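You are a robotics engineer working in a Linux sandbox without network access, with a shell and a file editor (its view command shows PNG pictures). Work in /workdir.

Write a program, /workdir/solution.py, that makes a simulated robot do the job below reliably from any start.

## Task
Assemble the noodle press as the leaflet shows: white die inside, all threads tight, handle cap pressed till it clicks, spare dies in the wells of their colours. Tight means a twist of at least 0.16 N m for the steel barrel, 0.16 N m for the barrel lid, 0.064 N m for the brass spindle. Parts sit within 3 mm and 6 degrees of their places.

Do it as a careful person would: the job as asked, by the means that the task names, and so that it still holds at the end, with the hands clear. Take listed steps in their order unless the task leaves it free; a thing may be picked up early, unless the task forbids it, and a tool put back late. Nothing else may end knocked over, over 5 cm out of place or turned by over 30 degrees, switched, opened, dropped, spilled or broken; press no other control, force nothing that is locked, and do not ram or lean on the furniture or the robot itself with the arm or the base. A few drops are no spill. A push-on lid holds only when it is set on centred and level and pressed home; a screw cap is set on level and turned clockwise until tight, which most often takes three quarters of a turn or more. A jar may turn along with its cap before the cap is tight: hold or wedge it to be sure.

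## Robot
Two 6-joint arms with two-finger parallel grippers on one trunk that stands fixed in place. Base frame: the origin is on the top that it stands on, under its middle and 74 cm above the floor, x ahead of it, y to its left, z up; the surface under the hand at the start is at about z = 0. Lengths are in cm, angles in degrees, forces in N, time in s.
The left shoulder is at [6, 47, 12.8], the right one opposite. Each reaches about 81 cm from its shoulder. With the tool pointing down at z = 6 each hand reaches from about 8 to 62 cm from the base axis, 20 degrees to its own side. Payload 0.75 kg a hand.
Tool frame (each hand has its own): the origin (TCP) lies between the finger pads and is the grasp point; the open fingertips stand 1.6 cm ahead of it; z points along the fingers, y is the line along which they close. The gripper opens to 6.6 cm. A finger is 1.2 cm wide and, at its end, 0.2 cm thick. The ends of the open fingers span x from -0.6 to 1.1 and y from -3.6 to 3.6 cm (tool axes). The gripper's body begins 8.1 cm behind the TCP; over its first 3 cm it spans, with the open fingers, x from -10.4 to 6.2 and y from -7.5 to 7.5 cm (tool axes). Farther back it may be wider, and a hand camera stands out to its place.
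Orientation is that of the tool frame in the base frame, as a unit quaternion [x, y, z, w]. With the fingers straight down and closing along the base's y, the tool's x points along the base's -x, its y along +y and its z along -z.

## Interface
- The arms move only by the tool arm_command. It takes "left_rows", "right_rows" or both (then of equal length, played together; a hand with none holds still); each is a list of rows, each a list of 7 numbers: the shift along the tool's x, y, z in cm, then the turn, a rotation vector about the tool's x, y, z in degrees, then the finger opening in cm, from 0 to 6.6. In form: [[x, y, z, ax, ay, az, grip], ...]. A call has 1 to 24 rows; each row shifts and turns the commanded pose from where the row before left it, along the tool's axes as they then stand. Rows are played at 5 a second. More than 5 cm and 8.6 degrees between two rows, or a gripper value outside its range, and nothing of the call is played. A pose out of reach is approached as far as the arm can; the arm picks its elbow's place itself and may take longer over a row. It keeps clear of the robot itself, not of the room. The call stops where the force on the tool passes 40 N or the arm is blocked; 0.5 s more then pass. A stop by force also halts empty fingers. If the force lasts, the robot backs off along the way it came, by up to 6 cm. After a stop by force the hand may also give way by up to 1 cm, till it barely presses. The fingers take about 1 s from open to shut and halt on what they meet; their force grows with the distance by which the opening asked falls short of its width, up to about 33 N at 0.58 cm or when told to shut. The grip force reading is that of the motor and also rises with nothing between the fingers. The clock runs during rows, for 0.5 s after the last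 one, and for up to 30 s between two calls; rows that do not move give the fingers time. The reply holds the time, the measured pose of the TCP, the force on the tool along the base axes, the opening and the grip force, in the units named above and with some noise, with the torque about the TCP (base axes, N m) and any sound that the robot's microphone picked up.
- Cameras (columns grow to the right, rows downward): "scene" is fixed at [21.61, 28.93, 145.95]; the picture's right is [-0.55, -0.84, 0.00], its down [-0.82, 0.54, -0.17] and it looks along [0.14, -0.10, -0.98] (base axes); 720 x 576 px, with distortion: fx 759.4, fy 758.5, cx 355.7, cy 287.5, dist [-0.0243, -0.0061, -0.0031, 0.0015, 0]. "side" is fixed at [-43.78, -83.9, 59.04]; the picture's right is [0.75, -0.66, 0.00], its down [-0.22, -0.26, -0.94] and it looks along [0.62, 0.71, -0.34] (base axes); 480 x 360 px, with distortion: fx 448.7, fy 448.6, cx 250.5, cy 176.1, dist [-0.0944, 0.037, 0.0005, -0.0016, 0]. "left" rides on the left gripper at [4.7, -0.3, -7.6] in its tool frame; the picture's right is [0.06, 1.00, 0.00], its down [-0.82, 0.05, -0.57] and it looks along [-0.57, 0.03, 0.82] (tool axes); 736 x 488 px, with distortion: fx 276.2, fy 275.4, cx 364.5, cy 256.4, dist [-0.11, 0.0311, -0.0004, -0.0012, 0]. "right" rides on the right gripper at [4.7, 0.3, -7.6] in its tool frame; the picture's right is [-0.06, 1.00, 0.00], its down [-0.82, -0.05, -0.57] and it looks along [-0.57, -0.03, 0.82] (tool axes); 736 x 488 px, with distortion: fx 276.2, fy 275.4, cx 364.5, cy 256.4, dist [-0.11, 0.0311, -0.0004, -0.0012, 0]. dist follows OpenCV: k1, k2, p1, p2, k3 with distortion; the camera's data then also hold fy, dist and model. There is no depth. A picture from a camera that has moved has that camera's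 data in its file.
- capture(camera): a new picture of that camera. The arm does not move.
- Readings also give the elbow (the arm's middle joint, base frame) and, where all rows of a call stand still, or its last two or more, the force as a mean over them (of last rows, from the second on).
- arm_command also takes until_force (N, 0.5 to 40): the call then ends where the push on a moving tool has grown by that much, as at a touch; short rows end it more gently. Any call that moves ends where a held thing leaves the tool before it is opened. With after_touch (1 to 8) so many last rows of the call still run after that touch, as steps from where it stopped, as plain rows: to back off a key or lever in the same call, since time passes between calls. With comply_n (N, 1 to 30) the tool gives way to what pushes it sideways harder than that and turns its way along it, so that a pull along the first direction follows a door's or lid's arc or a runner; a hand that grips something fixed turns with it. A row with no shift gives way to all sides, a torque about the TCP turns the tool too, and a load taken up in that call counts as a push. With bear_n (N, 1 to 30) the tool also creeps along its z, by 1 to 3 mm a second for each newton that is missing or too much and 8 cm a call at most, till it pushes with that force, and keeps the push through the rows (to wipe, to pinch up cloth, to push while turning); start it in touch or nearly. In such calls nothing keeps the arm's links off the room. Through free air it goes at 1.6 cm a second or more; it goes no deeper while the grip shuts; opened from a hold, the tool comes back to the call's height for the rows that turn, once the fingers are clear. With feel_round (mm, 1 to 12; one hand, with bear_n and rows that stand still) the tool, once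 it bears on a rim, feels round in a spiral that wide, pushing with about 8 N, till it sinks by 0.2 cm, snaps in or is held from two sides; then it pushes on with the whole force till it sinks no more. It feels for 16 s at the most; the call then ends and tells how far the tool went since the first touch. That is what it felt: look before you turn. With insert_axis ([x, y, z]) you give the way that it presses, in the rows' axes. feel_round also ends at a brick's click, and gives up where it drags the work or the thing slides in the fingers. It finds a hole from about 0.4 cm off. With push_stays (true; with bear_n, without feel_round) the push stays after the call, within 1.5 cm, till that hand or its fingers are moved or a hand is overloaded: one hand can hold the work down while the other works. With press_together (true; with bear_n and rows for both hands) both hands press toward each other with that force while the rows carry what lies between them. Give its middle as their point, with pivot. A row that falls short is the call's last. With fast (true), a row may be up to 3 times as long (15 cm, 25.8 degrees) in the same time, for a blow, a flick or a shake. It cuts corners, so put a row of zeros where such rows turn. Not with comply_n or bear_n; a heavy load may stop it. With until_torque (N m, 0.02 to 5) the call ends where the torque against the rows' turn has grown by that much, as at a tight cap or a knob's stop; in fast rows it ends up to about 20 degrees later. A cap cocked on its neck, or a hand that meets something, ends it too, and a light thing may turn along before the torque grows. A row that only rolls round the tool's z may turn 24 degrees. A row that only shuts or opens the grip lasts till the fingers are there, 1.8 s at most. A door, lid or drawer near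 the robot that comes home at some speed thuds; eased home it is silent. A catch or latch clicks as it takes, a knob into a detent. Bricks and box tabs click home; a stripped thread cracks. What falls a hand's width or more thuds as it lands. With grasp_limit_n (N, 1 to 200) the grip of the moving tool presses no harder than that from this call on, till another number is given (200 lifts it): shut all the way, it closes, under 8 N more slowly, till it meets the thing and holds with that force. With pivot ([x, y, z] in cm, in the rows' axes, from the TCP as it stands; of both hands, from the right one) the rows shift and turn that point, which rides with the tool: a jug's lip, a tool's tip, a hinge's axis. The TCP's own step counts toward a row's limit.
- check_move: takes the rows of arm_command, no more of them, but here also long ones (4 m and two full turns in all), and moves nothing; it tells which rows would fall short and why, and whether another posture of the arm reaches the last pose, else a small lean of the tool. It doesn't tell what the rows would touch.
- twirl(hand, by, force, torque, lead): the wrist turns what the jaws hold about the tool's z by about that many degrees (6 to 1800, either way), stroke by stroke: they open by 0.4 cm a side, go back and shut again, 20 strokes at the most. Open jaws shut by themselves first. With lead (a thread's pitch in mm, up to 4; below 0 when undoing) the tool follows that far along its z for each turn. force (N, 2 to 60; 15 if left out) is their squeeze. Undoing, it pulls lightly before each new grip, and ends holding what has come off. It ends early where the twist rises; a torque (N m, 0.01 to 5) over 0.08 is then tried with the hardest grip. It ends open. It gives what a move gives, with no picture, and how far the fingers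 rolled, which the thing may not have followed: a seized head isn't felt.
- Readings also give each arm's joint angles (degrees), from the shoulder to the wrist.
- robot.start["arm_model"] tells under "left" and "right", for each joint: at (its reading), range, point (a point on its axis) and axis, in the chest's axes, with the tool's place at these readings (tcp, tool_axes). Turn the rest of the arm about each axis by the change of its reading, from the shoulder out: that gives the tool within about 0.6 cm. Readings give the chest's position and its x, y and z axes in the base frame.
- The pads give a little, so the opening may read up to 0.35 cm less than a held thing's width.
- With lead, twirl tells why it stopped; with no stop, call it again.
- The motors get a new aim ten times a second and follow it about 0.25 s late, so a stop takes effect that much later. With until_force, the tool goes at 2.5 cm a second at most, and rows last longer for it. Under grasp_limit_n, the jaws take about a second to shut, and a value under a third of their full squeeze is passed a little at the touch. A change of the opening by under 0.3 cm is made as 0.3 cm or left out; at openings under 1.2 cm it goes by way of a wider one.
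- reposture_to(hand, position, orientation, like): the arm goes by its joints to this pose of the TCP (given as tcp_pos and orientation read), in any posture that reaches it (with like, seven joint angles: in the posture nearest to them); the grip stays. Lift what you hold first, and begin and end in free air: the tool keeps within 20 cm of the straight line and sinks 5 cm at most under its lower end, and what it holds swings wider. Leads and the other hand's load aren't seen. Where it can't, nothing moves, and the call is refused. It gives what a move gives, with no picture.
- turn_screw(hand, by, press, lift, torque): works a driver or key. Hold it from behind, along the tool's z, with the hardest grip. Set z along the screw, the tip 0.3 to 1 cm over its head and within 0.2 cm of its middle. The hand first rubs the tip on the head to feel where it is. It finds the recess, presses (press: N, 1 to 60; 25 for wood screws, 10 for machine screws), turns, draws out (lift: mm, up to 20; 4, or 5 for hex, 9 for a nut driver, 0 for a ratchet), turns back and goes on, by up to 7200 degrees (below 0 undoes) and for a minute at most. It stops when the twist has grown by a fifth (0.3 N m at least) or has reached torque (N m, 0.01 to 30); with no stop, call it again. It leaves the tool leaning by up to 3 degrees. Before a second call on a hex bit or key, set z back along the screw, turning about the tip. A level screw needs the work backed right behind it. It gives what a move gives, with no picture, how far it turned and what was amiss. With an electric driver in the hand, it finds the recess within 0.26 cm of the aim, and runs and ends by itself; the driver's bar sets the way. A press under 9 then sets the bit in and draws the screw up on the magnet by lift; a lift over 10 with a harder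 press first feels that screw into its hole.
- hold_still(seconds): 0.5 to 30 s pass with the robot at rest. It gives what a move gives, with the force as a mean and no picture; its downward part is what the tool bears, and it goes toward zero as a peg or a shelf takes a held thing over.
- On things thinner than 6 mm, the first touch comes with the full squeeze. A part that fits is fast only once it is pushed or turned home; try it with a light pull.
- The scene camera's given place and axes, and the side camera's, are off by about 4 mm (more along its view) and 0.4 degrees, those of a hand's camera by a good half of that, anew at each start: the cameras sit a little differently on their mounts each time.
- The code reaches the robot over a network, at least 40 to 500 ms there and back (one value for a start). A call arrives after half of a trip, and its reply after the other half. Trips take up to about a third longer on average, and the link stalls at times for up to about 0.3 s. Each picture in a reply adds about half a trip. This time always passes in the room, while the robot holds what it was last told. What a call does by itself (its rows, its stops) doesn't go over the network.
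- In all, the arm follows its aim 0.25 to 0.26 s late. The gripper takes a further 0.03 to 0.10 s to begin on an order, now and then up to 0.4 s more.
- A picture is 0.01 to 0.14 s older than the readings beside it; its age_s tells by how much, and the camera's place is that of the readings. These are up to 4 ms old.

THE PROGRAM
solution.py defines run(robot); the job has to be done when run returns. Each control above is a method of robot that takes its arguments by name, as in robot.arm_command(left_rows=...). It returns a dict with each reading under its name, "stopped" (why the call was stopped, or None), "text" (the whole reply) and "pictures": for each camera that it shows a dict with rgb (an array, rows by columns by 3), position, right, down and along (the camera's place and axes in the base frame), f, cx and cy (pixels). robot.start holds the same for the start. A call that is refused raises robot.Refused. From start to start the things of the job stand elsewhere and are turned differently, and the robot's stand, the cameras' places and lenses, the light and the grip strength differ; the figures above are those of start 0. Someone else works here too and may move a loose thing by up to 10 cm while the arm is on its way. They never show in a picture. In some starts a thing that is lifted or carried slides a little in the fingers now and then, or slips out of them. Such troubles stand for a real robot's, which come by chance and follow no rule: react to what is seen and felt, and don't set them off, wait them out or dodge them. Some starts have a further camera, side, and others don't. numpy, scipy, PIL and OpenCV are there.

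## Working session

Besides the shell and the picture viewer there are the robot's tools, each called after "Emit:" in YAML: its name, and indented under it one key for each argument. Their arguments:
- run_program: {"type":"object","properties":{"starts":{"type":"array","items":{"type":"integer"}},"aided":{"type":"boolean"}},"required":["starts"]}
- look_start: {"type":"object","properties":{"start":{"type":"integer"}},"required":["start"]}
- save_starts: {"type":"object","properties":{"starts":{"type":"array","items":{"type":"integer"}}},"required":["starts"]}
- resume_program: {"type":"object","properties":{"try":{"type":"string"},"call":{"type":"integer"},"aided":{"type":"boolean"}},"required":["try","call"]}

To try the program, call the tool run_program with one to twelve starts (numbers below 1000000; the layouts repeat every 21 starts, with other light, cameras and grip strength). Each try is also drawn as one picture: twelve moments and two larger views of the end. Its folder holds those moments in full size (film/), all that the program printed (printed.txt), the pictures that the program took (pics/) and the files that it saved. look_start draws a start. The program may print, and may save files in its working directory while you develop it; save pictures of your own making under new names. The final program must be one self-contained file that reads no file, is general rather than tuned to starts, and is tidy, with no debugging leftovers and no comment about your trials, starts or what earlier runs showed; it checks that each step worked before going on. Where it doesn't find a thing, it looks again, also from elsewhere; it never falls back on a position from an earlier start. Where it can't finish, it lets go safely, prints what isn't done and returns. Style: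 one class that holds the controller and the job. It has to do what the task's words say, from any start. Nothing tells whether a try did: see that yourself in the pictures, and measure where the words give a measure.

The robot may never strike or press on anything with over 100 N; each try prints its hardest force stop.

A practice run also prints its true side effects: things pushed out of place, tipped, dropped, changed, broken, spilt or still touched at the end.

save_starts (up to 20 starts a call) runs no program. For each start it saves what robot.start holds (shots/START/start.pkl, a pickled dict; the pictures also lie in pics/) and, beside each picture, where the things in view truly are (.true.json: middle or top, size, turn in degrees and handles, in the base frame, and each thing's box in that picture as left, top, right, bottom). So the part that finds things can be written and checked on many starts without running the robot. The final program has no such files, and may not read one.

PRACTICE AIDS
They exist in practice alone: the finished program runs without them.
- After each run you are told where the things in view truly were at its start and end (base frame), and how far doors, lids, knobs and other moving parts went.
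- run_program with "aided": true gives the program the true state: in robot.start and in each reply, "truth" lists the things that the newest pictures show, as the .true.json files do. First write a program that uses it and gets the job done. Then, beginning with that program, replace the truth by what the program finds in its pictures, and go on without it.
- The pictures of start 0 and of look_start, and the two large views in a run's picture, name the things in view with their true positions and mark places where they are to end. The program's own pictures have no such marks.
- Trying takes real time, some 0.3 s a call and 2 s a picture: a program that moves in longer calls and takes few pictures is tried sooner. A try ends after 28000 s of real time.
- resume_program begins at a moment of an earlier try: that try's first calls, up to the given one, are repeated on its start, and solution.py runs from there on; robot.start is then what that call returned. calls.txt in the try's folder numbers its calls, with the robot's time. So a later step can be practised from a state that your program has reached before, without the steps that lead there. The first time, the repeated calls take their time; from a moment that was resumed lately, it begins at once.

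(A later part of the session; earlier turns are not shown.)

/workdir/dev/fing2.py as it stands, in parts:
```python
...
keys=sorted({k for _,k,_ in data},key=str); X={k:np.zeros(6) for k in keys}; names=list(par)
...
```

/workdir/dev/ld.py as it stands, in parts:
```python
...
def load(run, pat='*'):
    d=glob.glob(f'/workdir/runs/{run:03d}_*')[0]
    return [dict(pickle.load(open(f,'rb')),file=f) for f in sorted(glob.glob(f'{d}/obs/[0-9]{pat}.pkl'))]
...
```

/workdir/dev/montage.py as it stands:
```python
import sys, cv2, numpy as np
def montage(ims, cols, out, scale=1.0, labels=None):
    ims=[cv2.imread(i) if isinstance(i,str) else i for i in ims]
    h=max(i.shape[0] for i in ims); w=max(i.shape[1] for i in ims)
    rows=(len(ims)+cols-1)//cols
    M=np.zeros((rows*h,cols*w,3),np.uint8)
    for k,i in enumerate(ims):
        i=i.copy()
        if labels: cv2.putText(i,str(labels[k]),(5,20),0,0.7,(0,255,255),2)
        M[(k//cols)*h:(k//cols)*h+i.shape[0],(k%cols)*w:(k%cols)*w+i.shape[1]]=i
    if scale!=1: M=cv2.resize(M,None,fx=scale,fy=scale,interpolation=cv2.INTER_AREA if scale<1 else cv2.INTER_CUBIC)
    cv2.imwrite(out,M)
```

```bash
cd /workdir && cat dev/bundle.py dev/kin.py dev/arm.py dev/parts0.py
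```

```text
"""Joint fit of model parameters and per-picture poses (camera <- object)."""
from vis import *
def exp6(d): return pose(rot(d[3:]), d[:3])
def finger_mask(view):
    g=cv2.GaussianBlur(view.rgb,(0,0),1.5).astype(int)
    m=((g.max(2)<75)&(g.max(2)-g.min(2)<14)).astype(np.uint8)
    m=cv2.morphologyEx(m,cv2.MORPH_OPEN,np.ones((5,5)))
    n,l,st,_=cv2.connectedComponentsWithStats(m)
    keep=[i for i in range(1,n) if st[i,4]>8000]
    return cv2.dilate(np.isin(l,keep).astype(np.uint8),np.ones((9,9)))>0
def samples(view, shape, M, px=5):
    eye=inv(M)[:3,3]; step=px*np.linalg.norm(M[:3,3])/view.f[0]
    P,D,Q=shape.edges(eye,step)
    X=apply(M,P); uv,n=view.normals(X,D@M[:3,:3].T)
    ok=view.inside(uv)&(X[:,2]>1)
    if getattr(view,'mask',None) is not None:
        i=uv[ok].round().astype(int); ok[ok]=~view.mask[i[:,1],i[:,0]]
    return P[ok],uv[ok],n[ok],step
def soft(off,w,d,sig):
    e=w*np.exp(-0.5*((off-d[:,None])/sig)**2); s=e.sum(1)
    return (e*off).sum(1)/(s+1e-9), s/(s+0.15)
def fit1(view,shape,M,sigs=(8,5,3,2,1.2,0.8,0.6),prior=None):
    M0=M.copy()
    for sig in sigs:
        P,uv,n,_=samples(view,shape,M)
        if len(P)<10: return M,0
        off,w=view.peaks(uv,n,int(2.5*sig+1))
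        J=np.stack([((view.pixels(apply(M@exp6(1e-4*e),P))-uv)*n).sum(1)/1e-4 for e in np.eye(6)],1)
        d=np.zeros(6)
        L=np.diag([1/2.,1/2.,1/2.,5,5,5])**2 if prior is None else np.diag(1/np.array(prior)**2)
        E=inv(M0)@M; d0=np.r_[E[:3,3],rotvec(E[:3,:3])]
        for it in range(6):
            y,c=soft(off,w,J@d,sig); c=c/sig**2/4
            d=np.linalg.solve(J.T@(J*c[:,None])+L,J.T@(c*y)-L@d0)
        M=M@exp6(d)
    y,c=soft(off,w,J@d,0.8)
    return M,c.mean()
def draw(view,shape,M,img=None,col=(0,255,0),z=1,px=4):
    if img is None: img=cv2.resize(view.rgb[:,:,::-1],None,fx=z,fy=z,interpolation=cv2.INTER_CUBIC)
    P,uv,n,_=samples(view,shape,M,px)
    for u in uv: cv2.circle(img,tuple((((u+0.5)*z-0.5)*16).round().astype(int).tolist()),12,col,-1,cv2.LINE_AA,4)
    return img
def crop(view,shape,M,size=400,px=4,show=True,grow=0.62):
    P,uv,n,_=samples(view,shape,M,px)
    c=(uv.min(0)+uv.max(0))/2; h=(uv.max(0)-uv.min(0)).max()*grow+4; z=size/2/h
    A=np.array([[z,0,size/2-z*c[0]],[0,z,size/2-z*c[1]]])
    img=cv2.warpAffine(np.ascontiguousarray(view.rgb[:,:,::-1]),A,(size,size),flags=cv2.INTER_CUBIC)
    if show:
        for u in uv@A[:,:2].T+A[:,2]: cv2.circle(img,tuple((u*16).round().astype(int).tolist()),14,(0,255,0) if show is True else show,-1,cv2.LINE_AA,4)
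    return img
def bundle(views,Ms,make,par,free,sigs=(2,1.5,1,0.8,0.6,0.6),psig=0.3):
    """make(par)->Shape. Edge points' motion with the parameters is taken by nearest neighbour."""
    from scipy.spatial import cKDTree
    par=dict(par); Ms=[M.copy() for M in Ms]; K=len(free)
    for sig in sigs:
        shape=make(par); alts=[make({**par,k:par[k]+0.002}) for k in free]
        data=[]
        for v,M in zip(views,Ms):
            P,uv,n,step=samples(v,shape,M,3)
            off,w=v.peaks(uv,n,int(2.5*sig+1))
            J=np.stack([((v.pixels(apply(M@exp6(1e-4*e),P))-uv)*n).sum(1)/1e-4 for e in np.eye(6)],1)
            G=np.zeros((len(P),K))
            for j,a in enumerate(alts):
                P2=a.edges(inv(M)[:3,3],step)[0]
                dd,ii=cKDTree(P2).query(P)
                G[:,j]=np.where(dd<0.01,((v.pixels(apply(M,P2[ii]))-uv)*n).sum(1)/0.002,0)
            data.append((off,w,J,G))
        dp=np.zeros(K); ds=[np.zeros(6) for _ in views]
        for it in range(8):
            H=np.eye(K)/psig**2; b=np.zeros(K); keep=[]
            for (off,w,J,G),d in zip(data,ds):
                y,c=soft(off,w,J@d+G@dp,sig); c=c/sig**2/4
                A=np.linalg.inv(J.T@(J*c[:,None])+np.diag([1,1,1,25,25,25])); B=J.T@(G*c[:,None]); e=J.T@(c*y)
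                H+=G.T@(G*c[:,None])-B.T@A@B; b+=G.T@(c*y)-B.T@A@e; keep.append((A,B,e))
            dp=np.linalg.solve(H,b); ds=[A@(e-B@dp) for A,B,e in keep]
        for j,k in enumerate(free): par[k]+=dp[j]
        Ms=[M@exp6(d) for M,d in zip(Ms,ds)]
    sd=np.sqrt(np.diag(np.linalg.inv(H)))
    print(' '.join('%s=%.3f(%.3f)'%(k,par[k],s) for k,s in zip(free,sd)))
    return par,Ms
from vis import *
USED = [0, 1, 3, 4, 5, 6]
class Kin:
    def __init__(self, start, hand):
        m = start['arm_model'][hand]
        chest = np.array([0, 0, 12.8])
        self.at = np.radians(m['at'])[USED]
        self.limits = np.radians(m['range'])[USED]
        self.points = np.array(m['point'])[USED] + chest
        self.axes = unit(np.array(m['axis'])[USED])
        U, _, Vt = np.linalg.svd(np.array(m['tool_axes']).T)
        self.tool = pose(U @ Vt, np.array(m['tcp']) + chest)
    def forward(self, q):
        T, J = np.eye(4), np.zeros((6, 6))
        for j in range(6):
            J[:3, j], J[3:, j] = apply(T, self.points[j]), T[:3, :3] @ self.axes[j]
            R = rot(self.axes[j] * (q[j] - self.at[j]))
            T = T @ pose(R, self.points[j] - R @ self.points[j])
        T = T @ self.tool
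        J[:3] = np.cross(J[3:].T, T[:3, 3] - J[:3].T).T
        return T, J
    def solve(self, T, q):
        q = np.array(q, float); W = np.array([1, 1, 1, 20, 20, 20.])
        for _ in range(40):
            F, J = self.forward(q)
            e = W * np.r_[T[:3, 3] - F[:3, 3], rotvec(T[:3, :3] @ F[:3, :3].T)]
            if np.abs(e).max() < 1e-4: break
            J = J * W[:, None]
            d = np.linalg.solve(J.T @ J + 0.05 * np.eye(6), J.T @ e)
            q += d * min(1, 0.4 / np.abs(d).max())
        return q, np.abs(e).max()
def read_pose(r, h): return pose(Rot.from_quat(r[h + '_orientation']).as_matrix(), r[h + '_tcp_pos'])
def read_q(r, h): return np.radians(r[h + '_joint angles'])[USED]
def fuse_q(K, r, h):
    """joint angles from the pose and joint readings together"""
    q0 = read_q(r, h); T = read_pose(r, h); F, J = K.forward(q0)
    W = np.array([1 / 0.012] * 3 + [1 / np.radians(0.04)] * 3)
    e = W * np.r_[T[:3, 3] - F[:3, 3], rotvec(T[:3, :3] @ F[:3, :3].T)]; J = J * W[:, None]
    return q0 + np.linalg.solve(J.T @ J + np.eye(6) / np.radians(0.04) ** 2, J.T @ e)
import os, sys, numpy as np, cv2, pickle
from scipy.spatial.transform import Rotation as Rot

DOWN = np.diag([-1.0, 1.0, -1.0])
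def rz(a): return Rot.from_euler('z', a, degrees=True).as_matrix()
def ry(a): return Rot.from_euler('y', a, degrees=True).as_matrix()
def rx(a): return Rot.from_euler('x', a, degrees=True).as_matrix()

class A:
    def __init__(s, robot):
        s.r = robot; s.last = robot.start; s.n = 0
        s.cmd = {h: s.pose(h) for h in ('left', 'right')}
        s.grip = {'left': 6.6, 'right': 6.6}
        os.makedirs('obs', exist_ok=True)
        pickle.dump({k: v for k, v in robot.start.items() if k != 'pictures'}, open('obs/start.pkl', 'wb'))
    def pose(s, h):
        return np.array(s.last[h + '_tcp_pos']), Rot.from_quat(s.last[h + '_orientation']).as_matrix()
    def move(s, h, p, R, g=None, quiet=False, step=3, **kw):
        p0, R0 = s.cmd[h]; p = np.array(p, float)
        g = s.grip[h] if g is None else g
        rv = Rot.from_matrix(R0.T @ R).as_rotvec(degrees=True)
        n = int(max(1, np.ceil(np.linalg.norm(p - p0) / step), np.ceil(np.linalg.norm(rv) / 8)))
        rows = []
        for i in range(n):
            Ri = R0 @ Rot.from_rotvec(rv * i / n, degrees=True).as_matrix()
            rows.append([*(Ri.T @ (p - p0) / n), *(rv / n), g])
        for k in range(0, n, 24):
            s.last = s.r.arm_command(**{h + '_rows': [[float(x) for x in r] for r in rows[k:k + 24]]}, **kw)
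        s.cmd[h] = (p, R); s.grip[h] = g
        q, Q = s.pose(h)
        if not quiet or s.last['stopped'] or np.linalg.norm(q - p) > 3:
            print(h, p.round(1), 'err', (q - p).round(2), Rot.from_matrix(Q @ R.T).as_rotvec(degrees=True).round(1), s.last['stopped'], s.last['time'])
        return s.last
    def snap(s, cam, tag=''):
        c = s.r.capture(camera=cam)
        d = dict(pic=c['pictures'][cam], cam=cam, tag=tag, read={k: v for k, v in s.last.items() if k != 'pictures'}, cmd=dict(s.cmd), truth=c.get('truth'))
        pickle.dump(d, open('obs/%03d_%s_%s.pkl' % (s.n, cam, tag), 'wb')); s.n += 1
        return d
    def look(s, h, target, dist, yaw, pitch, tag=''):
        """camera `dist` from target, which shows 20 degrees above the picture's middle"""
        R = rz(yaw) @ ry(pitch) @ DOWN
        d = np.array([-np.sin(np.radians(12)), 0, np.cos(np.radians(12))])
        p = np.array(target) - R @ (np.array([4.7, 0, -7.6]) + dist * d)
        s.move(h, p, R, quiet=True)
        return s.snap(h, tag)
from kin import *
class B(A):
    """absolute moves that stay in reach; logs every call"""
    def __init__(s, robot):
        super().__init__(robot); s.kin = {h: Kin(robot.start, h) for h in s.cmd}; s.log = []
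    def can(s, h, p, R):
        q, e = s.kin[h].solve(pose(R, p), read_q(s.last, h))
        L = s.kin[h].limits
        return e < 0.01 and q[2] > np.radians(22) and (q > L[:, 0] + 0.05).all() and (q < L[:, 1] - 0.05).all()
    def move(s, h, p, R, g=None, tag='', **kw):
        r = super().move(h, p, R, g, **kw); s.note(h, tag); return r
    def note(s, h, tag=''):
        s.log.append(dict(h=h, tag=tag, cmd=pose(s.cmd[h][1], s.cmd[h][0]), read={k: v for k, v in s.last.items() if k not in ('pictures', 'text')}))
    def save(s): pickle.dump(s.log, open('obs/log.pkl', 'wb'))
    def look(s, h, target, dist, yaw, pitch, tag='', up=12):
        R = rz(yaw) @ ry(pitch) @ DOWN
        d = np.array([-np.sin(np.radians(up)), 0, np.cos(np.radians(up))])
        p = np.array(target) - R @ (np.array([4.7, 0, -7.6]) + dist * d)
        if not s.can(h, p, R): print('skip', h, tag, dist, yaw, pitch); return
        s.move(h, p, R, quiet=True)
        return s.snap(h, tag)
class C(B):
    def moveq(s, h, q, tag='', **kw):
        T = s.kin[h].forward(q)[0]
        return s.move(h, T[:3, 3], T[:3, :3], tag=tag, quiet=True, **kw)
    def move(s, h, p, R, g=None, tag='', **kw):
        r = A.move(s, h, p, R, g, **kw)
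        if r['stopped']: s.cmd[h] = s.pose(h)
        s.note(h, tag); return r
from bundle import *; from fit_foot import at
def pillar(p): 
    a,b,c,R,h=p['pr'],p['pl'],p['ch'],p['R'],3.45
    return Shape(Lathe([(0,-h),(a-c,-h),(a,-h+p['cz']),(a,-h+b),(R,-h+b),(R,h-b),(a,h-b),(a,h-p['cz']),(a-c,h),(0,h)]))
def piston(p):
    R,h,c,r,H=p['R'],p['h'],p['c'],p['r'],p['H']
    return Shape(Lathe([(0,0),(R-c,0),(R,c),(R,h-c),(R-c,h),(r,h),(r,H-c),(r-c,H),(0,H)]))
def die(p):
    R,h,c=p['R'],p['h'],p['c']
    return Shape(Lathe([(0,0),(R-c,0),(R,c),(R,h-c),(R-c,h),(0,h)]))
def barrel(p):
    return Shape(Lathe([(2.55,0),(p['R'],0),(p['R'],p['f1']),(p['ro'],p['f2']),(p['ro'],p['H']),(p['ri'],p['H']),(p['ri'],0.9),(2.55,0.9)]))
def lid(p):
    return Shape(Lathe([(2.5,0),(p['R'],0),(p['R'],p['h1']),(p['r2'],p['h2']),(p['rb'],p['h2']),(p['rb'],p['H']),(p['ri'],p['H']),(p['ri'],1.0),(2.5,1.0)]))
def cap(p):
    return Shape(Lathe([(0,0),(p['R'],0),(p['R'],p['h1']),(p['r2'],p['H']),(0,p['H'])]))
def hexagon(r,a=0): return [(r/np.cos(np.pi/6)*np.cos(t),r/np.cos(np.pi/6)*np.sin(t)) for t in np.radians(np.arange(6)*60+a)]
def spindle(p):
    a,z1,z2,z3,H=p['rt'],p['z1'],p['z2'],p['z3'],p['H']
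    return Shape(Lathe([(0,0),(a-0.17,0),(a,0.25),(a,z1),(p['R'],z1),(p['R'],z2),(p['hx'],z2),(p['hx'],z3),(p['rp'],z3),(p['rp'],H-0.25),(p['rp']-0.14,H),(0,H)]))
def handle(p):
    h=p['h']/2; g=[(0,1.2),(p['rr'],1.2),(p['rr'],p['g0']),(p['rg'],p['g0']),(p['rg'],p['L']-0.2),(p['rg']-0.2,p['L']),(0,p['L'])]
    return Shape(Lathe([(p['ri'],-h),(p['R'],-h),(p['R'],h),(p['ri'],h)],mute=[0,3]),Lathe(g,pose(ry(90)),mute=[1]),Lathe(g,pose(ry(-90)),mute=[1]))
def bridge(p):
    t=p['t']; w=p['w']
    return Shape(Lathe([(p['rh'],0),(p['R'],0),(p['R'],t),(p['ro'],t),(p['ro'],p['H']),(p['ri'],p['H']),(p['ri'],p['seat']),(p['rh'],p['seat'])]),
       *[Lathe([(p['ei'],0),(p['eo'],0),(p['eo'],t),(p['ei'],t)],at(s*7.6,0)) for s in(-1,1)],
       *[Prism([(a,-w),(a+4,-w),(a+4,w),(a,w)],0,t+0.001,mute=[1,3]) for a in(2.7,-6.7)])
def bowl(p):
    return Shape(Lathe([(0,0),(p['r0'],0),(p['r0']+0.05,0.3),(p['r1'],1.3),(p['r2'],2.6),(p['R'],p['h1']),(p['ri'],p['H']),(p['r2']-0.3,2.7),(p['r1']-0.3,1.5),(p['rf'],p['zf']),(0,p['zf'])]))
P=dict(pillar=(pillar,dict(pr=.5,pl=1.1,ch=.1,cz=.15,R=.9),[]),
 piston=(piston,dict(R=2.1,h=1,c=.12,r=.7,H=3.8),['R']),
 die=(die,dict(R=2.1,h=1.6,c=.1),['R']),
 barrel=(barrel,dict(R=2.95,f1=.9,f2=1.2,ro=2.4,ri=2.2,H=5.8),['R']),
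 lid=(lid,dict(R=2.87,h1=1.3,r2=2.65,h2=1.5,rb=1.1,H=2.3,ri=.68),['H']),
 cap=(cap,dict(R=1,h1=1.2,r2=.7,H=1.5),['R']),
 spindle=(spindle,dict(rt=.55,z1=2.6,z2=3.8,z3=5.0,H=5.8,R=1.27,hx=.6,rp=.38),['H']),
 handle=(handle,dict(h=1.2,rr=.42,g0=2.7,rg=.58,L=5.8,ri=.7,R=1.35),['L']),
 bridge=(bridge,dict(t=1.0,w=1.15,rh=1.7,R=3.1,ro=2.45,H=1.8,ri=2.2,seat=1.0,ei=.6,eo=1.5),[]),
 bowl=(bowl,dict(r0=2.8,r1=4.0,r2=4.9,R=5.45,h1=3.95,ri=5.2,H=4.1,rf=2.5,zf=.5),['H']))
```

View /workdir/start0/pics/000_scene.png

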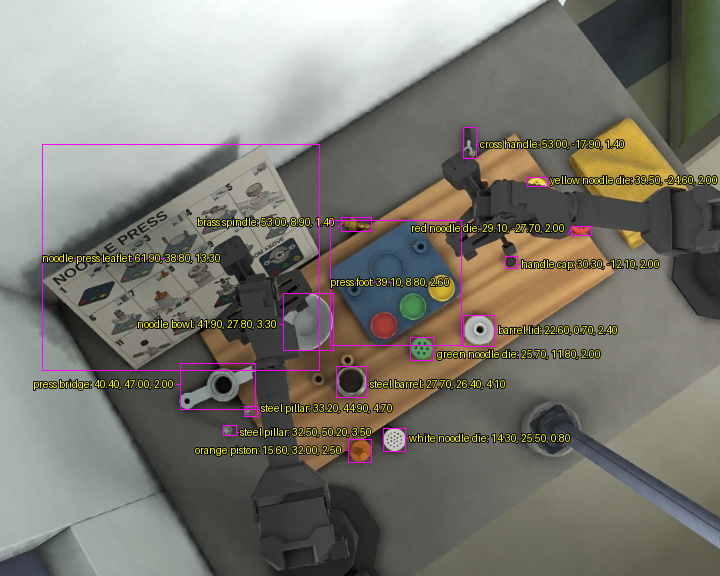

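```bash
cd /workdir && ls . out | head -80; cat dev/vis.py; cat dev/fit_foot3.py dev/fit_foot.py dev/truth.py dev/ld.py
```

```text
.:
dev
out
pics
runs
shots
solution.py
start0

out:
cal.pkl
foot.pkl
foot2.pkl
foot3.pkl
m.png
m0.png
m1.png
m2.png
m3.png
import numpy as np, cv2
from scipy.spatial.transform import Rotation as Rot


def pose(R=None, p=(0, 0, 0)):
    T = np.eye(4)
    if R is not None:
        T[:3, :3] = R
    T[:3, 3] = p
    return T


def inv(T):
    return pose(T[:3, :3].T, -T[:3, :3].T @ T[:3, 3])


def apply(T, P):
    return np.asarray(P, float) @ T[:3, :3].T + T[:3, 3]


def rot(v):
    """Rotation matrix of a rotation vector in radians."""
    return cv2.Rodrigues(np.asarray(v, float))[0]


def rotvec(R):
    return Rot.from_matrix(R).as_rotvec()


def rx(a): return rot([np.radians(a), 0, 0])
def ry(a): return rot([0, np.radians(a), 0])
def rz(a): return rot([0, 0, np.radians(a)])
def unit(v): return v / (np.linalg.norm(v, axis=-1, keepdims=True) + 1e-12)


class Lathe:
    """Solid of revolution; its (r, z) outline runs counter-clockwise."""

    def __init__(self, outline, at=None, mute=()):
        self.at = np.eye(4) if at is None else at
        self.back = inv(self.at)
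        self.a = np.array(outline, float)
        self.b = np.roll(self.a, -1, 0)
        d = unit(self.b - self.a)
        self.n = np.stack([d[:, 1], -d[:, 0]], 1)
        self.real = (self.a[:, 0] + self.b[:, 0]) > 0
        self.crease = (self.n * np.roll(self.n, 1, 0)).sum(1) < np.cos(np.radians(25))
        self.shown = self.a[:, 0] > 0
        self.shown[list(mute)] = False
        self.mid = np.array([0, 0, (self.a[:, 1].min() + self.a[:, 1].max()) / 2])
        self.radius = np.hypot(self.a[:, 0], self.a[:, 1] - self.mid[2]).max()

    def edges(self, eye, step):
        eye = apply(self.back, eye)
        P, D, N = [], [], []
        for i in np.flatnonzero(self.shown):
            r, z = self.a[i]
            k = int(np.clip(2 * np.pi * r / step, 10, 120))
            f = (np.arange(k) + 0.37 * i) * 2 * np.pi / k
            c, s = np.cos(f), np.sin(f)
            p = np.stack([r * c, r * s, np.full(k, z)], 1)
            out, up = eye[0] * c + eye[1] * s - r, eye[2] - z
            n0, n1 = self.n[i - 1], self.n[i]
            f0, f1 = n0[0] * out + n0[1] * up > 0, n1[0] * out + n1[1] * up > 0
            keep = (f0 | f1) if self.crease[i] else (f0 != f1)
            m = unit(n0 + n1)
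            P.append(p[keep])
            D.append(np.stack([-s, c, 0 * c], 1)[keep])
            N.append(np.stack([m[0] * c, m[0] * s, np.full(k, m[1])], 1)[keep])
        rho, aim = np.hypot(eye[0], eye[1]) + 1e-9, np.arctan2(eye[1], eye[0])
        for a, b, n in zip(self.a, self.b, self.n):
            if n[0] < 0.05:
                continue
            c = (a[0] - n[1] * (eye[2] - a[1]) / n[0]) / rho
            if abs(c) >= 1:
                continue
            k = int(np.linalg.norm(b - a) / step + 0.7)
            t = a + np.outer((np.arange(k) + 0.5) / max(k, 1), b - a)
            for f in (aim + np.arccos(c), aim - np.arccos(c)):
                M = np.array([[np.cos(f), np.sin(f), 0], [0, 0, 1]])
                P.append(t @ M)
                D.append(np.tile(unit(b - a) @ M, (k, 1)))
                N.append(np.tile(n @ M, (k, 1)))
        R = self.at[:3, :3].T
        return apply(self.at, np.vstack(P)), np.vstack(D) @ R, np.vstack(N) @ R

    def hides(self, P, eye):
        P, eye = apply(self.back, P), apply(self.back, eye)
        d = eye - P
        t = np.clip(((self.mid - P) * d).sum(1) / (d * d).sum(1), 0, 1)
        near = np.linalg.norm(P + t[:, None] * d - self.mid, axis=1) < self.radius
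        out = np.zeros(len(P), bool)
        if not near.any():
            return out
        (x, y, z), (dx, dy, dz) = P[near].T[:, :, None], d[near].T[:, :, None]
        a, b = self.a[self.real], self.b[self.real]
        flat = np.abs(a[:, 1] - b[:, 1]) < 1e-6
        with np.errstate(all='ignore'):
            t = (a[flat, 1] - z) / dz
            r = np.hypot(x + t * dx, y + t * dy)
            hit = ((t > 0) & (t < 1) & ((r - a[flat, 0]) * (r - b[flat, 0]) <= 0)).any(1)
            a, b = a[~flat], b[~flat]
            k = (b[:, 0] - a[:, 0]) / (b[:, 1] - a[:, 1])
            r0, dr = a[:, 0] + k * (z - a[:, 1]), k * dz
            A, B, C = dx * dx + dy * dy - dr * dr, x * dx + y * dy - r0 * dr, x * x + y * y - r0 * r0
            root = np.sqrt(B * B - A * C)
            for t in ((-B - root) / A, (-B + root) / A):
                h = z + t * dz
                hit |= ((t > 0) & (t < 1) & ((h - a[:, 1]) * (h - b[:, 1]) <= 0)).any(1)
        out[near] = hit
        return out


class Prism:
    """Convex prism over a counter-clockwise polygon."""

    def __init__(self, polygon, z0, z1, at=None, mute=(), floor=True):
        self.at = np.eye(4) if at is None else at
        self.back = inv(self.at)
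        self.a = np.array(polygon, float)
        self.b = np.roll(self.a, -1, 0)
        self.z, self.floor = (z0, z1), floor
        d = unit(self.b - self.a)
        self.n = np.stack([d[:, 1], -d[:, 0], 0 * d[:, 0]], 1)
        self.shown = np.ones(len(d), bool)
        self.shown[list(mute)] = False
        self.planes = np.vstack([self.n, [[0, 0, -1], [0, 0, 1]]])
        self.offsets = np.r_[(self.n[:, :2] * self.a).sum(1), -z0, z1]

    def edges(self, eye, step):
        front = self.planes @ apply(self.back, eye) > self.offsets
        P, D, N = [np.zeros((0, 3))], [np.zeros((0, 3))], [np.zeros((0, 3))]

        def line(a, b, n):
            k = int(np.linalg.norm(b - a) / step + 0.6)
            P.append(a + np.outer((np.arange(k) + 0.5) / max(k, 1), b - a))
            D.append(np.tile(unit(b - a), (k, 1)))
            N.append(np.tile(unit(n), (k, 1)))
        for i in np.flatnonzero(self.shown):
            for cap in (-2, -1)[not self.floor:]:
                if front[i] or front[cap]:
                    line(np.r_[self.a[i], self.z[cap]], np.r_[self.b[i], self.z[cap]], self.n[i] + self.planes[cap])
            j = (i - 1) % len(self.a)
            if self.shown[j] and (front[i] != front[j] or front[i] and self.n[i] @ self.n[j] < 0.7):
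                line(np.r_[self.a[i], self.z[0]], np.r_[self.a[i], self.z[1]], self.n[i] + self.n[j])
        R = self.at[:3, :3].T
        return apply(self.at, np.vstack(P)), np.vstack(D) @ R, np.vstack(N) @ R

    def hides(self, P, eye):
        P, eye = apply(self.back, P), apply(self.back, eye)
        return ray_hits(P, eye, self.planes, self.offsets)


def ray_hits(P, eye, planes, offsets):
    gap, rate = offsets - P @ planes.T, (eye - P) @ planes.T
    t = gap / np.where(np.abs(rate) < 1e-9, 1e-9, rate)
    return np.where(rate < -1e-9, t, 0).max(1, initial=0) < np.where(rate >= -1e-9, t, 1).min(1, initial=1)


class Shape:
    def __init__(self, *solids):
        self.solids = solids

    def hides(self, P, eye):
        out = np.zeros(len(P), bool)
        for s in self.solids:
            if not out.all():
                out[~out] = s.hides(P[~out], eye)
        return out

    def edges(self, eye, step):
        """Points, directions and outward nudges of the edges that are seen from eye."""
        P, D, N = (np.vstack(x) for x in zip(*(s.edges(eye, step) for s in self.solids)))
        Q = P + 0.02 * N + 0.05 * unit(eye - P)
        seen = ~self.hides(Q, eye)
        return P[seen], D[seen], Q[seen]


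class View:
    def __init__(self, pic):
        self.rgb = pic['rgb']
        U, _, Vt = np.linalg.svd(np.array([pic['right'], pic['down'], pic['along']], float).T)
        self.T = pose(U @ Vt, pic['position'])
        self.f = np.array([pic['f'], pic.get('fy', pic['f'])])
        self.c = np.array([pic['cx'], pic['cy']])
        self.dist = np.array(pic.get('dist', np.zeros(5)), float)
        self.size = np.array(self.rgb.shape[1::-1])
        self.img = cv2.GaussianBlur(self.rgb.astype(np.float32), (0, 0), 0.6)

    def pixels(self, X):
        z = np.maximum(X[..., 2], 1e-3)
        x, y = X[..., 0] / z, X[..., 1] / z
        k1, k2, p1, p2, k3 = self.dist
        r2 = np.minimum(x * x + y * y, 9)
        g = 1 + r2 * (k1 + r2 * (k2 + r2 * k3))
        return np.stack([x * g + 2 * p1 * x * y + p2 * (r2 + 2 * x * x),
                         y * g + p1 * (r2 + 2 * y * y) + 2 * p2 * x * y], -1) * self.f + self.c

    def rays(self, uv):
        K = np.array([[self.f[0], 0, self.c[0]], [0, self.f[1], self.c[1]], [0, 0, 1]])
        xy = cv2.undistortPointsIter(np.array(uv, float).reshape(-1, 1, 2), K, self.dist, None, None, (3, 30, 1e-9))[:, 0]
        return np.c_[xy, np.ones(len(xy))]

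    def inside(self, uv, margin=3):
        return ((uv > margin) & (uv < self.size - 1 - margin)).all(-1)

    def normals(self, X, D):
        uv = self.pixels(X)
        t = unit(self.pixels(X + 0.01 * D) - uv)
        return uv, np.stack([-t[:, 1], t[:, 0]], 1)

    def peaks(self, uv, n, reach, keep=4):
        """Offsets and strengths of the strongest picture edges across each model edge."""
        s = np.arange(-reach - 1, reach + 1.1, 0.5)
        t = np.stack([n[:, 1], -n[:, 0]], 1)
        line = uv[:, None] + s[None, :, None] * n[:, None]
        rows = [cv2.remap(self.img, (line + k * t[:, None]).astype(np.float32), None, cv2.INTER_CUBIC, borderMode=cv2.BORDER_REPLICATE) for k in (-1.2, 0, 1.2)]
        mean = sum(rows) / 3
        across = np.sqrt(((mean[:, 2:] - mean[:, :-2]) ** 2).mean(2))
        along = np.sqrt(((rows[2] - rows[0])[:, 1:-1] ** 2).mean(2)) / 2.4
        level = mean[:, 1:-1].mean(2)
        a, b, c = across[:, :-2], across[:, 1:-1], across[:, 2:]
        top = (b > a) & (b >= c)
        off = s[2:-2] + 0.25 * (a - c) / np.minimum(a - 2 * b + c, -1e-6)
        g = np.maximum(b - 1.5 * along[:, 1:-1], 0) / (2.0 + 0.03 * level[:, 1:-1])
        w = np.where(top, g * g / (1 + g * g) * (1 + 0.15 * np.log1p(g)), 0)
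        best = np.argsort(-w, 1)[:, :keep]
        return np.take_along_axis(np.where(top, off, 0), best, 1), np.take_along_axis(w, best, 1)
from bundle import *; from ld import *; from montage import *
from fit_foot import at, rounded
def make(p):
    t=p['t']
    return Shape(Prism(rounded(p['x0'],p['x0']+p['L'],-p['W'],p['W'],p['cr']),0,t+p['dt'],floor=False),
      Lathe([(p['ri'],t),(p['ro'],t),(p['ro'],t+p['rh']),(p['ri'],t+p['rh'])]),
      *[Lathe([(p['si'],t),(p['so'],t),(p['so'],t+p['sh']),(p['si'],t+p['sh'])],at(0,s*p['sy']),mute=[0]) for s in (-1,1)],
      *[Lathe([(0,t),(p['wo'],t),(p['wo'],t+p['wh']),(p['wi'],t+p['wh']),(p['wi'],t+p['wf']),(0,t+p['wf'])],at(p['wx'],s*p['wy'])) for s in (-1,0,1)])
if __name__=='__main__':
    par,Ms=pickle.load(open('../out/foot2.pkl','rb'))
    O=load(4,'*foot'); V=[View(o['pic']) for o in O]
    for v in V: v.mask=finger_mask(v)
    par=dict(par,W=9.95,dt=0,sy=7.6,wy=6.6,wx=-8.8,wf=0.08,t=1.3,sh=1.4,wh=0.6,rh=0.5,x0=-11.76,L=17.72)
    par,Ms=bundle(V,Ms,make,par,[k for k in par if k not in('t','sy','sh')],sigs=(1,0.8,0.7,0.6,0.6,0.5,0.5))
    pickle.dump((par,Ms),open('../out/foot3.pkl','wb'))
from bundle import *; from ld import *; from montage import *
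def at(x,y,z=0): return pose(None,(x,y,z))
def rounded(x0,x1,y0,y1,r,k=4):
    out=[]
    for cx,cy,a in ((x1-r,y1-r,0),(x0+r,y1-r,90),(x0+r,y0+r,180),(x1-r,y0+r,270)):
        for t in np.radians(a+np.linspace(0,90,k+1)): out.append((cx+r*np.cos(t),cy+r*np.sin(t)))
    return out
def make(p):
    t=p['t']
    return Shape(Prism(rounded(p['x0'],p['x0']+p['L'],-10,10,p['cr']),0,t,floor=False),
      Lathe([(p['ri'],t),(p['ro'],t),(p['ro'],t+p['rh']),(p['ri'],t+p['rh'])]),
      *[Lathe([(p['si'],t),(p['so'],t),(p['so'],t+p['sh']),(p['si'],t+p['sh'])],at(0,s*p['sy']),mute=[0]) for s in (-1,1)],
      *[Lathe([(0,t),(p['wo'],t),(p['wo'],t+p['wh']),(p['wi'],t+p['wh']),(p['wi'],t+p['wf']),(0,t+p['wf'])],at(p['wx'],s*p['wy'])) for s in (-1,0,1)])
par=dict(t=1.4,x0=-11.8,L=17.8,cr=1.8,ri=2.95,ro=3.2,rh=0.4,si=0.6,so=1.3,sh=1.3,sy=7.7,wo=2.5,wi=2.25,wh=0.5,wf=0.05,wx=-8.8,wy=6.6)
if __name__=='__main__':
    O=load(4,'*foot'); V=[View(o['pic']) for o in O]; Ms=[]; W=at(42,8.8,1.2)
    sh=make(par)
    for v in V:
        v.mask=finger_mask(v)
        best=None
        for k in range(14):
            r=np.random.RandomState(k).randn(3)*0.05*(k>0)
            M,s=fit1(v,sh,inv(v.T@pose(rot(r)))@W,sigs=(12,8,5,3,2,1.2))
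            if best is None or s>best[1]: best=(M,s)
        Ms.append(best[0]); print('%.2f'%best[1],end=' ')
    print()
    par,Ms=bundle(V,Ms,make,par,[k for k in par if k!='t'])
    pickle.dump((par,Ms),open('../out/foot.pkl','wb'))
    sh=make(par)
    for o,v,M in zip(O,V,Ms):
        h=o['cam']; Tr=pose(Rot.from_quat(o['read'][h+'_orientation']).as_matrix(),o['read'][h+'_tcp_pos'])
        Tt=W@inv(M)@inv(v.T)@Tr
        print(h,o['read'][h+'_joint angles'],'%.2f'%fit1(v,sh,M,(0.8,))[1],(Tt-Tr)[:3,3].round(2),np.degrees(rotvec(Tt[:3,:3]@Tr[:3,:3].T)).round(2))
    montage([crop(V[i],sh,Ms[i],800,5,grow=0.52) for i in (19,26)],2,'../out/m.png')
import json, glob
def things(s):
    out=[]
    for c in ['scene','left','right','side']:
        try: t=json.load(open(f'/workdir/shots/{s}/pics/000_{c}.true.json'))['things']
        except FileNotFoundError: continue
        for x in t:
            if not any(o['name']==x['name'] and o['centre']==x['centre'] for o in out): out.append(x)
    return out
import pickle, glob, cv2, numpy as np
def load(run, pat='*'):
    d=glob.glob(f'/workdir/runs/{run:03d}_*')[0]
    return [dict(pickle.load(open(f,'rb')),file=f) for f in sorted(glob.glob(f'{d}/obs/[0-9]{pat}.pkl'))]
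def bgr(o): return np.ascontiguousarray(o['pic']['rgb'][:,:,::-1])
```

```bash
cd /workdir && cat dev/cal2.py dev/fing2.py; python3 - <<'E'
import pickle,json
s=pickle.load(open('shots/0/start.pkl','rb'))
print(s.keys()); print(json.dumps(s['arm_model'])[:2500])
E
```

```text
from bundle import *; from kin import *; import pickle
np.set_printoptions(linewidth=200,suppress=True,precision=2)
D=pickle.load(open('../out/cal.pkl','rb'))
def adj(T):
    R=T[:3,:3]; p=T[:3,3]; S=np.array([[0,-p[2],p[1]],[p[2],0,-p[0]],[-p[1],p[0],0]])
    return np.block([[R,S@R],[np.zeros((3,3)),R]])
for key,(K,res) in D.items():
    if len(res)<10: continue
    print(key)
    Y=[];F={k:[] for k in ('joint','mount','base','grav','back','sin')}
    pq=None
    for r in res:
        Tt=r['Ct']@inv(r['C'])@r['Tr']; Tr=r['Tr']
        y=np.r_[(Tt-Tr)[:3,3],rotvec(Tt[:3,:3]@Tr[:3,:3].T)]; Y.append(y)
        T,J=K.forward(r['q']); R=T[:3,:3]
        F['joint'].append(J*np.radians(2))
        F['mount'].append(np.kron(np.eye(2),R)@adj(inv(Tr)@r['C'])*np.r_[[0.2]*3,[0.005]*3])
        F['base'].append(adj(pose(None,[39,8.8,2]-T[:3,3]))*np.r_[[0.1]*3,[0.003]*3])
        g=J[2]/50
        F['grav'].append((J*g*np.radians(2))[:,[1,2,3,4]])
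        sg=np.sign(r['q']-pq) if pq is not None else np.zeros(6); pq=r['q']
        F['back'].append(J*sg*np.radians(0.3))
        F['sin'].append(np.hstack([J*np.sin(r['q']),J*np.cos(r['q'])])*np.radians(1))
        if 'start2' in key[0] and key[1]=='left': print(np.degrees(r['q']).round(),y[:3],np.degrees(y[3:]),r['n'])
    Y=np.array(Y); w=np.r_[[1/0.05]*3,[1/0.002]*3]
    for use in (['mount','base'],['joint','mount','base'],['joint','mount','base','grav'],['joint','mount','base','grav','back'],['joint','mount','base','grav','sin']):
        A=np.concatenate([np.array(F[k]) for k in use],2); Aw=(A*w[:,None]).reshape(-1,A.shape[2])
        x=np.linalg.solve(Aw.T@Aw+np.eye(A.shape[2]),Aw.T@(Y*w).ravel()); E=Y-A@x
        print(' ',use[-1],E[:,:3].std(0),np.degrees(E[:,3:]).std(0),x[:6]*2 if len(use)>2 else '',x[18:] if len(use) in(4,) else x[22:28] if 'back' in use else '')
from montage import *; from ld import *; from kin import *; from bundle import *
class Wire:
    def __init__(s,segs): s.segs=np.array(segs,float)
    def edges(s,eye,step):
        P=[];D=[]
        for a,b,k in s.segs:
            k=int(k[0]); t=(np.arange(k)+.5)/k; P.append(a+np.outer(t,b-a)); D.append(np.tile(unit(b-a),(k,1)))
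        P=np.vstack(P); return P,np.vstack(D),P
def lines(p,w):
    S=[]
    for s in(-1,1):
        f=lambda x,y,z:np.array([x,s*(y+w/2),z])
        A0,A1,B0,B1=f(p['ax0'],p['ay0'],-5),f(p['ax1'],p['ay1'],p['zt']),f(p['bx0'],p['by0'],-3),f(p['bx1'],p['by1'],p['zt'])
        I1=f(p['bx1'],p['ay1'],p['zt'])
        S+=[(A0,A1+(A0-A1)*0.02,[30]*3),(B0,B1+(B0-B1)*0.03,[24]*3),(A1+(I1-A1)*.15,A1+(I1-A1)*.85,[8]*3)]
    return Wire(S)
par=dict(ax0=-1.2,ay0=0.1,ax1=-0.1,ay1=0,zt=1.55,bx0=1.7,by0=1.0,bx1=0.85,by1=0.15)
data=[]
for o in load(7,'*fing'):
    h=o['cam']; v=View(o['pic']); 
    if o['read'][h+'_width']>2: data.append((v,('r',h),o['read'][h+'_width']))
for s in range(40):
    S=pickle.load(open(f'../shots/{s}/start.pkl','rb'))
    for h in('left','right'): data.append((View(S['pictures'][h]),(s,h),S[h+'_width']))
def nominal(h):
    s=1 if h=='left' else -1; R=np.array([[0.06*s,-0.8168,-0.5738],[0.9982,0.0489*s,0.0346*s],[0,-0.5749,0.8182]]); U,_,Vt=np.linalg.svd(R)
    return pose(U@Vt,(4.69,-0.28*s,-7.56))
keys=sorted({k for _,k,_ in data},key=str); X={k:np.zeros(6) for k in keys}; names=list(par)
for sig in(8,6,4,3,2,1.5,1,.8,.6,.6):
    H=np.eye(9)/.5**2; b=np.zeros(9); blk={k:[np.diag(1/np.r_[[.2]*3,[.005]*3]**2),np.zeros((6,9)),None] for k in keys}; sc=[]
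    for k in keys: blk[k][2]=-blk[k][0]@X[k]
    for v,k,w in data:
        Mf=lambda x:inv(nominal(k[1])@exp6(x)); M=Mf(X[k]); P,D,_=lines(par,w).edges(0,0)
        uv,n=v.normals(apply(M,P),D@M[:3,:3].T); off,ww=v.peaks(uv,n,int(2.5*sig+1)); y,c=soft(off,ww,np.zeros(len(P)),sig); sc.append(c.mean()); c=c*v.inside(uv)/sig**2/4
        J=np.stack([((v.pixels(apply(Mf(X[k]+1e-4*e),P))-uv)*n).sum(1)/1e-4 for e in np.eye(6)],1)
        G=np.stack([((v.pixels(apply(M,lines({**par,a:par[a]+1e-4},w).edges(0,0)[0]))-uv)*n).sum(1)/1e-4 for a in names],1)
        blk[k][0]+=J.T@(J*c[:,None]); blk[k][1]+=J.T@(G*c[:,None]); blk[k][2]+=J.T@(c*y); H+=G.T@(G*c[:,None]); b+=G.T@(c*y)
    for A,B,e in blk.values(): Ai=np.linalg.inv(A); H-=B.T@Ai@B; b-=B.T@Ai@e
    d=np.linalg.solve(H,b)
    for a,x in zip(names,d): par[a]+=x
    for k,(A,B,e) in blk.items(): X[k]+=np.linalg.solve(A,e-B@d)
print({a:round(float(x),3) for a,x in par.items()},np.sqrt(np.diag(np.linalg.inv(H))).round(3)); print(np.round(sc[:12],2),np.percentile(sc,[0,5,50]))
for h in('left','right'):
    A=np.array([X[k] for k in keys if k[1]==h]); print(h,A.mean(0).round(4),A.std(0).round(4),X['r',h].round(4),X[19,h].round(4),X[0,h].round(4))
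ims=[]
for v,k,w in (data[0],data[4]):
    im=np.clip(v.rgb[:,:,::-1]*2.5,0,255).astype(np.uint8); ims.append(draw(v,lines(par,w),inv(nominal(k[1])@exp6(X[k])),np.ascontiguousarray(im))[180:])
montage(ims,2,'../out/m.png')
dict_keys(['stopped', 'text', 'time', 'left_tcp_pos', 'left_orientation', 'left_force', 'left_torque', 'left_width', 'left_gripper_force', 'left_joint angles', 'left_elbow', 'right_tcp_pos', 'right_orientation', 'right_force', 'right_torque', 'right_width', 'right_gripper_force', 'right_joint angles', 'right_elbow', 'chest position', 'chest axes', 'pictures', 'arm_model'])
{"left": {"at": [22.37, 8.1, 0.0, 80.18, -0.07, 92.35, 22.25], "range": [[-175.0, 175.0], [-104.0, 70.0], [0.0, 0.0], [2.0, 178.0], [-175.0, 175.0], [-105.0, 126.0], [-175.0, 175.0]], "point": [[6.0, 47.0, -4.8], [6.0, 47.0, 0.0], [6.0, 47.0, 0.0], [15.36, 43.15, 28.87], [33.85, 35.54, 29.47], [43.09, 31.74, 29.77], [42.99, 31.79, 19.29]], "axis": [[0.0, 0.0, -1.0], [0.3805, 0.9248, 0.0], [0.0, 0.0, 0.0], [0.3805, 0.9248, 0.0], [-0.9244, 0.3804, -0.0301], [0.3805, 0.9248, 0.0012], [0.0097, -0.0053, 0.9999]], "slides": [false, false, false, false, false, false, false], "tcp": [42.9, 31.84, 9.79], "tool_axes": [[-1.0, 0.0011, 0.0089], [0.0012, 1.0, 0.0053], [-0.0089, 0.0053, -0.9999]]}, "right": {"at": [55.3, 36.86, 0.0, 35.52, 0.04, 108.54, 55.13], "range": [[-175.0, 175.0], [-104.0, 70.0], [0.0, 0.0], [2.0, 178.0], [-175.0, 175.0], [-105.0, 126.0], [-175.0, 175.0]], "point": [[6.0, -47.0, -4.8], [6.0, -47.0, 0.0], [6.0, -47.0, 0.0], [18.96, -28.29, 20.44], [29.81, -12.62, 26.49], [35.24, -4.78, 29.52], [35.14, -4.92, 19.04]], "axis": [[0.0, 0.0, 1.0], [-0.8221, 0.5693, 0.0], [0.0, 0.0, 0.0], [-0.8221, 0.5693, 0.0], [0.5426, 0.7835, 0.3027], [-0.8222, 0.5692, 0.0006], [-0.0096, -0.0128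, -0.9999]], "slides": [false, false, false, false, false, false, false], "tcp": [35.05, -5.04, 9.54], "tool_axes": [[-1.0, -0.0023, 0.0089], [-0.0024, 0.9999, -0.0128], [-0.0088, -0.0128, -0.9999]]}}
```

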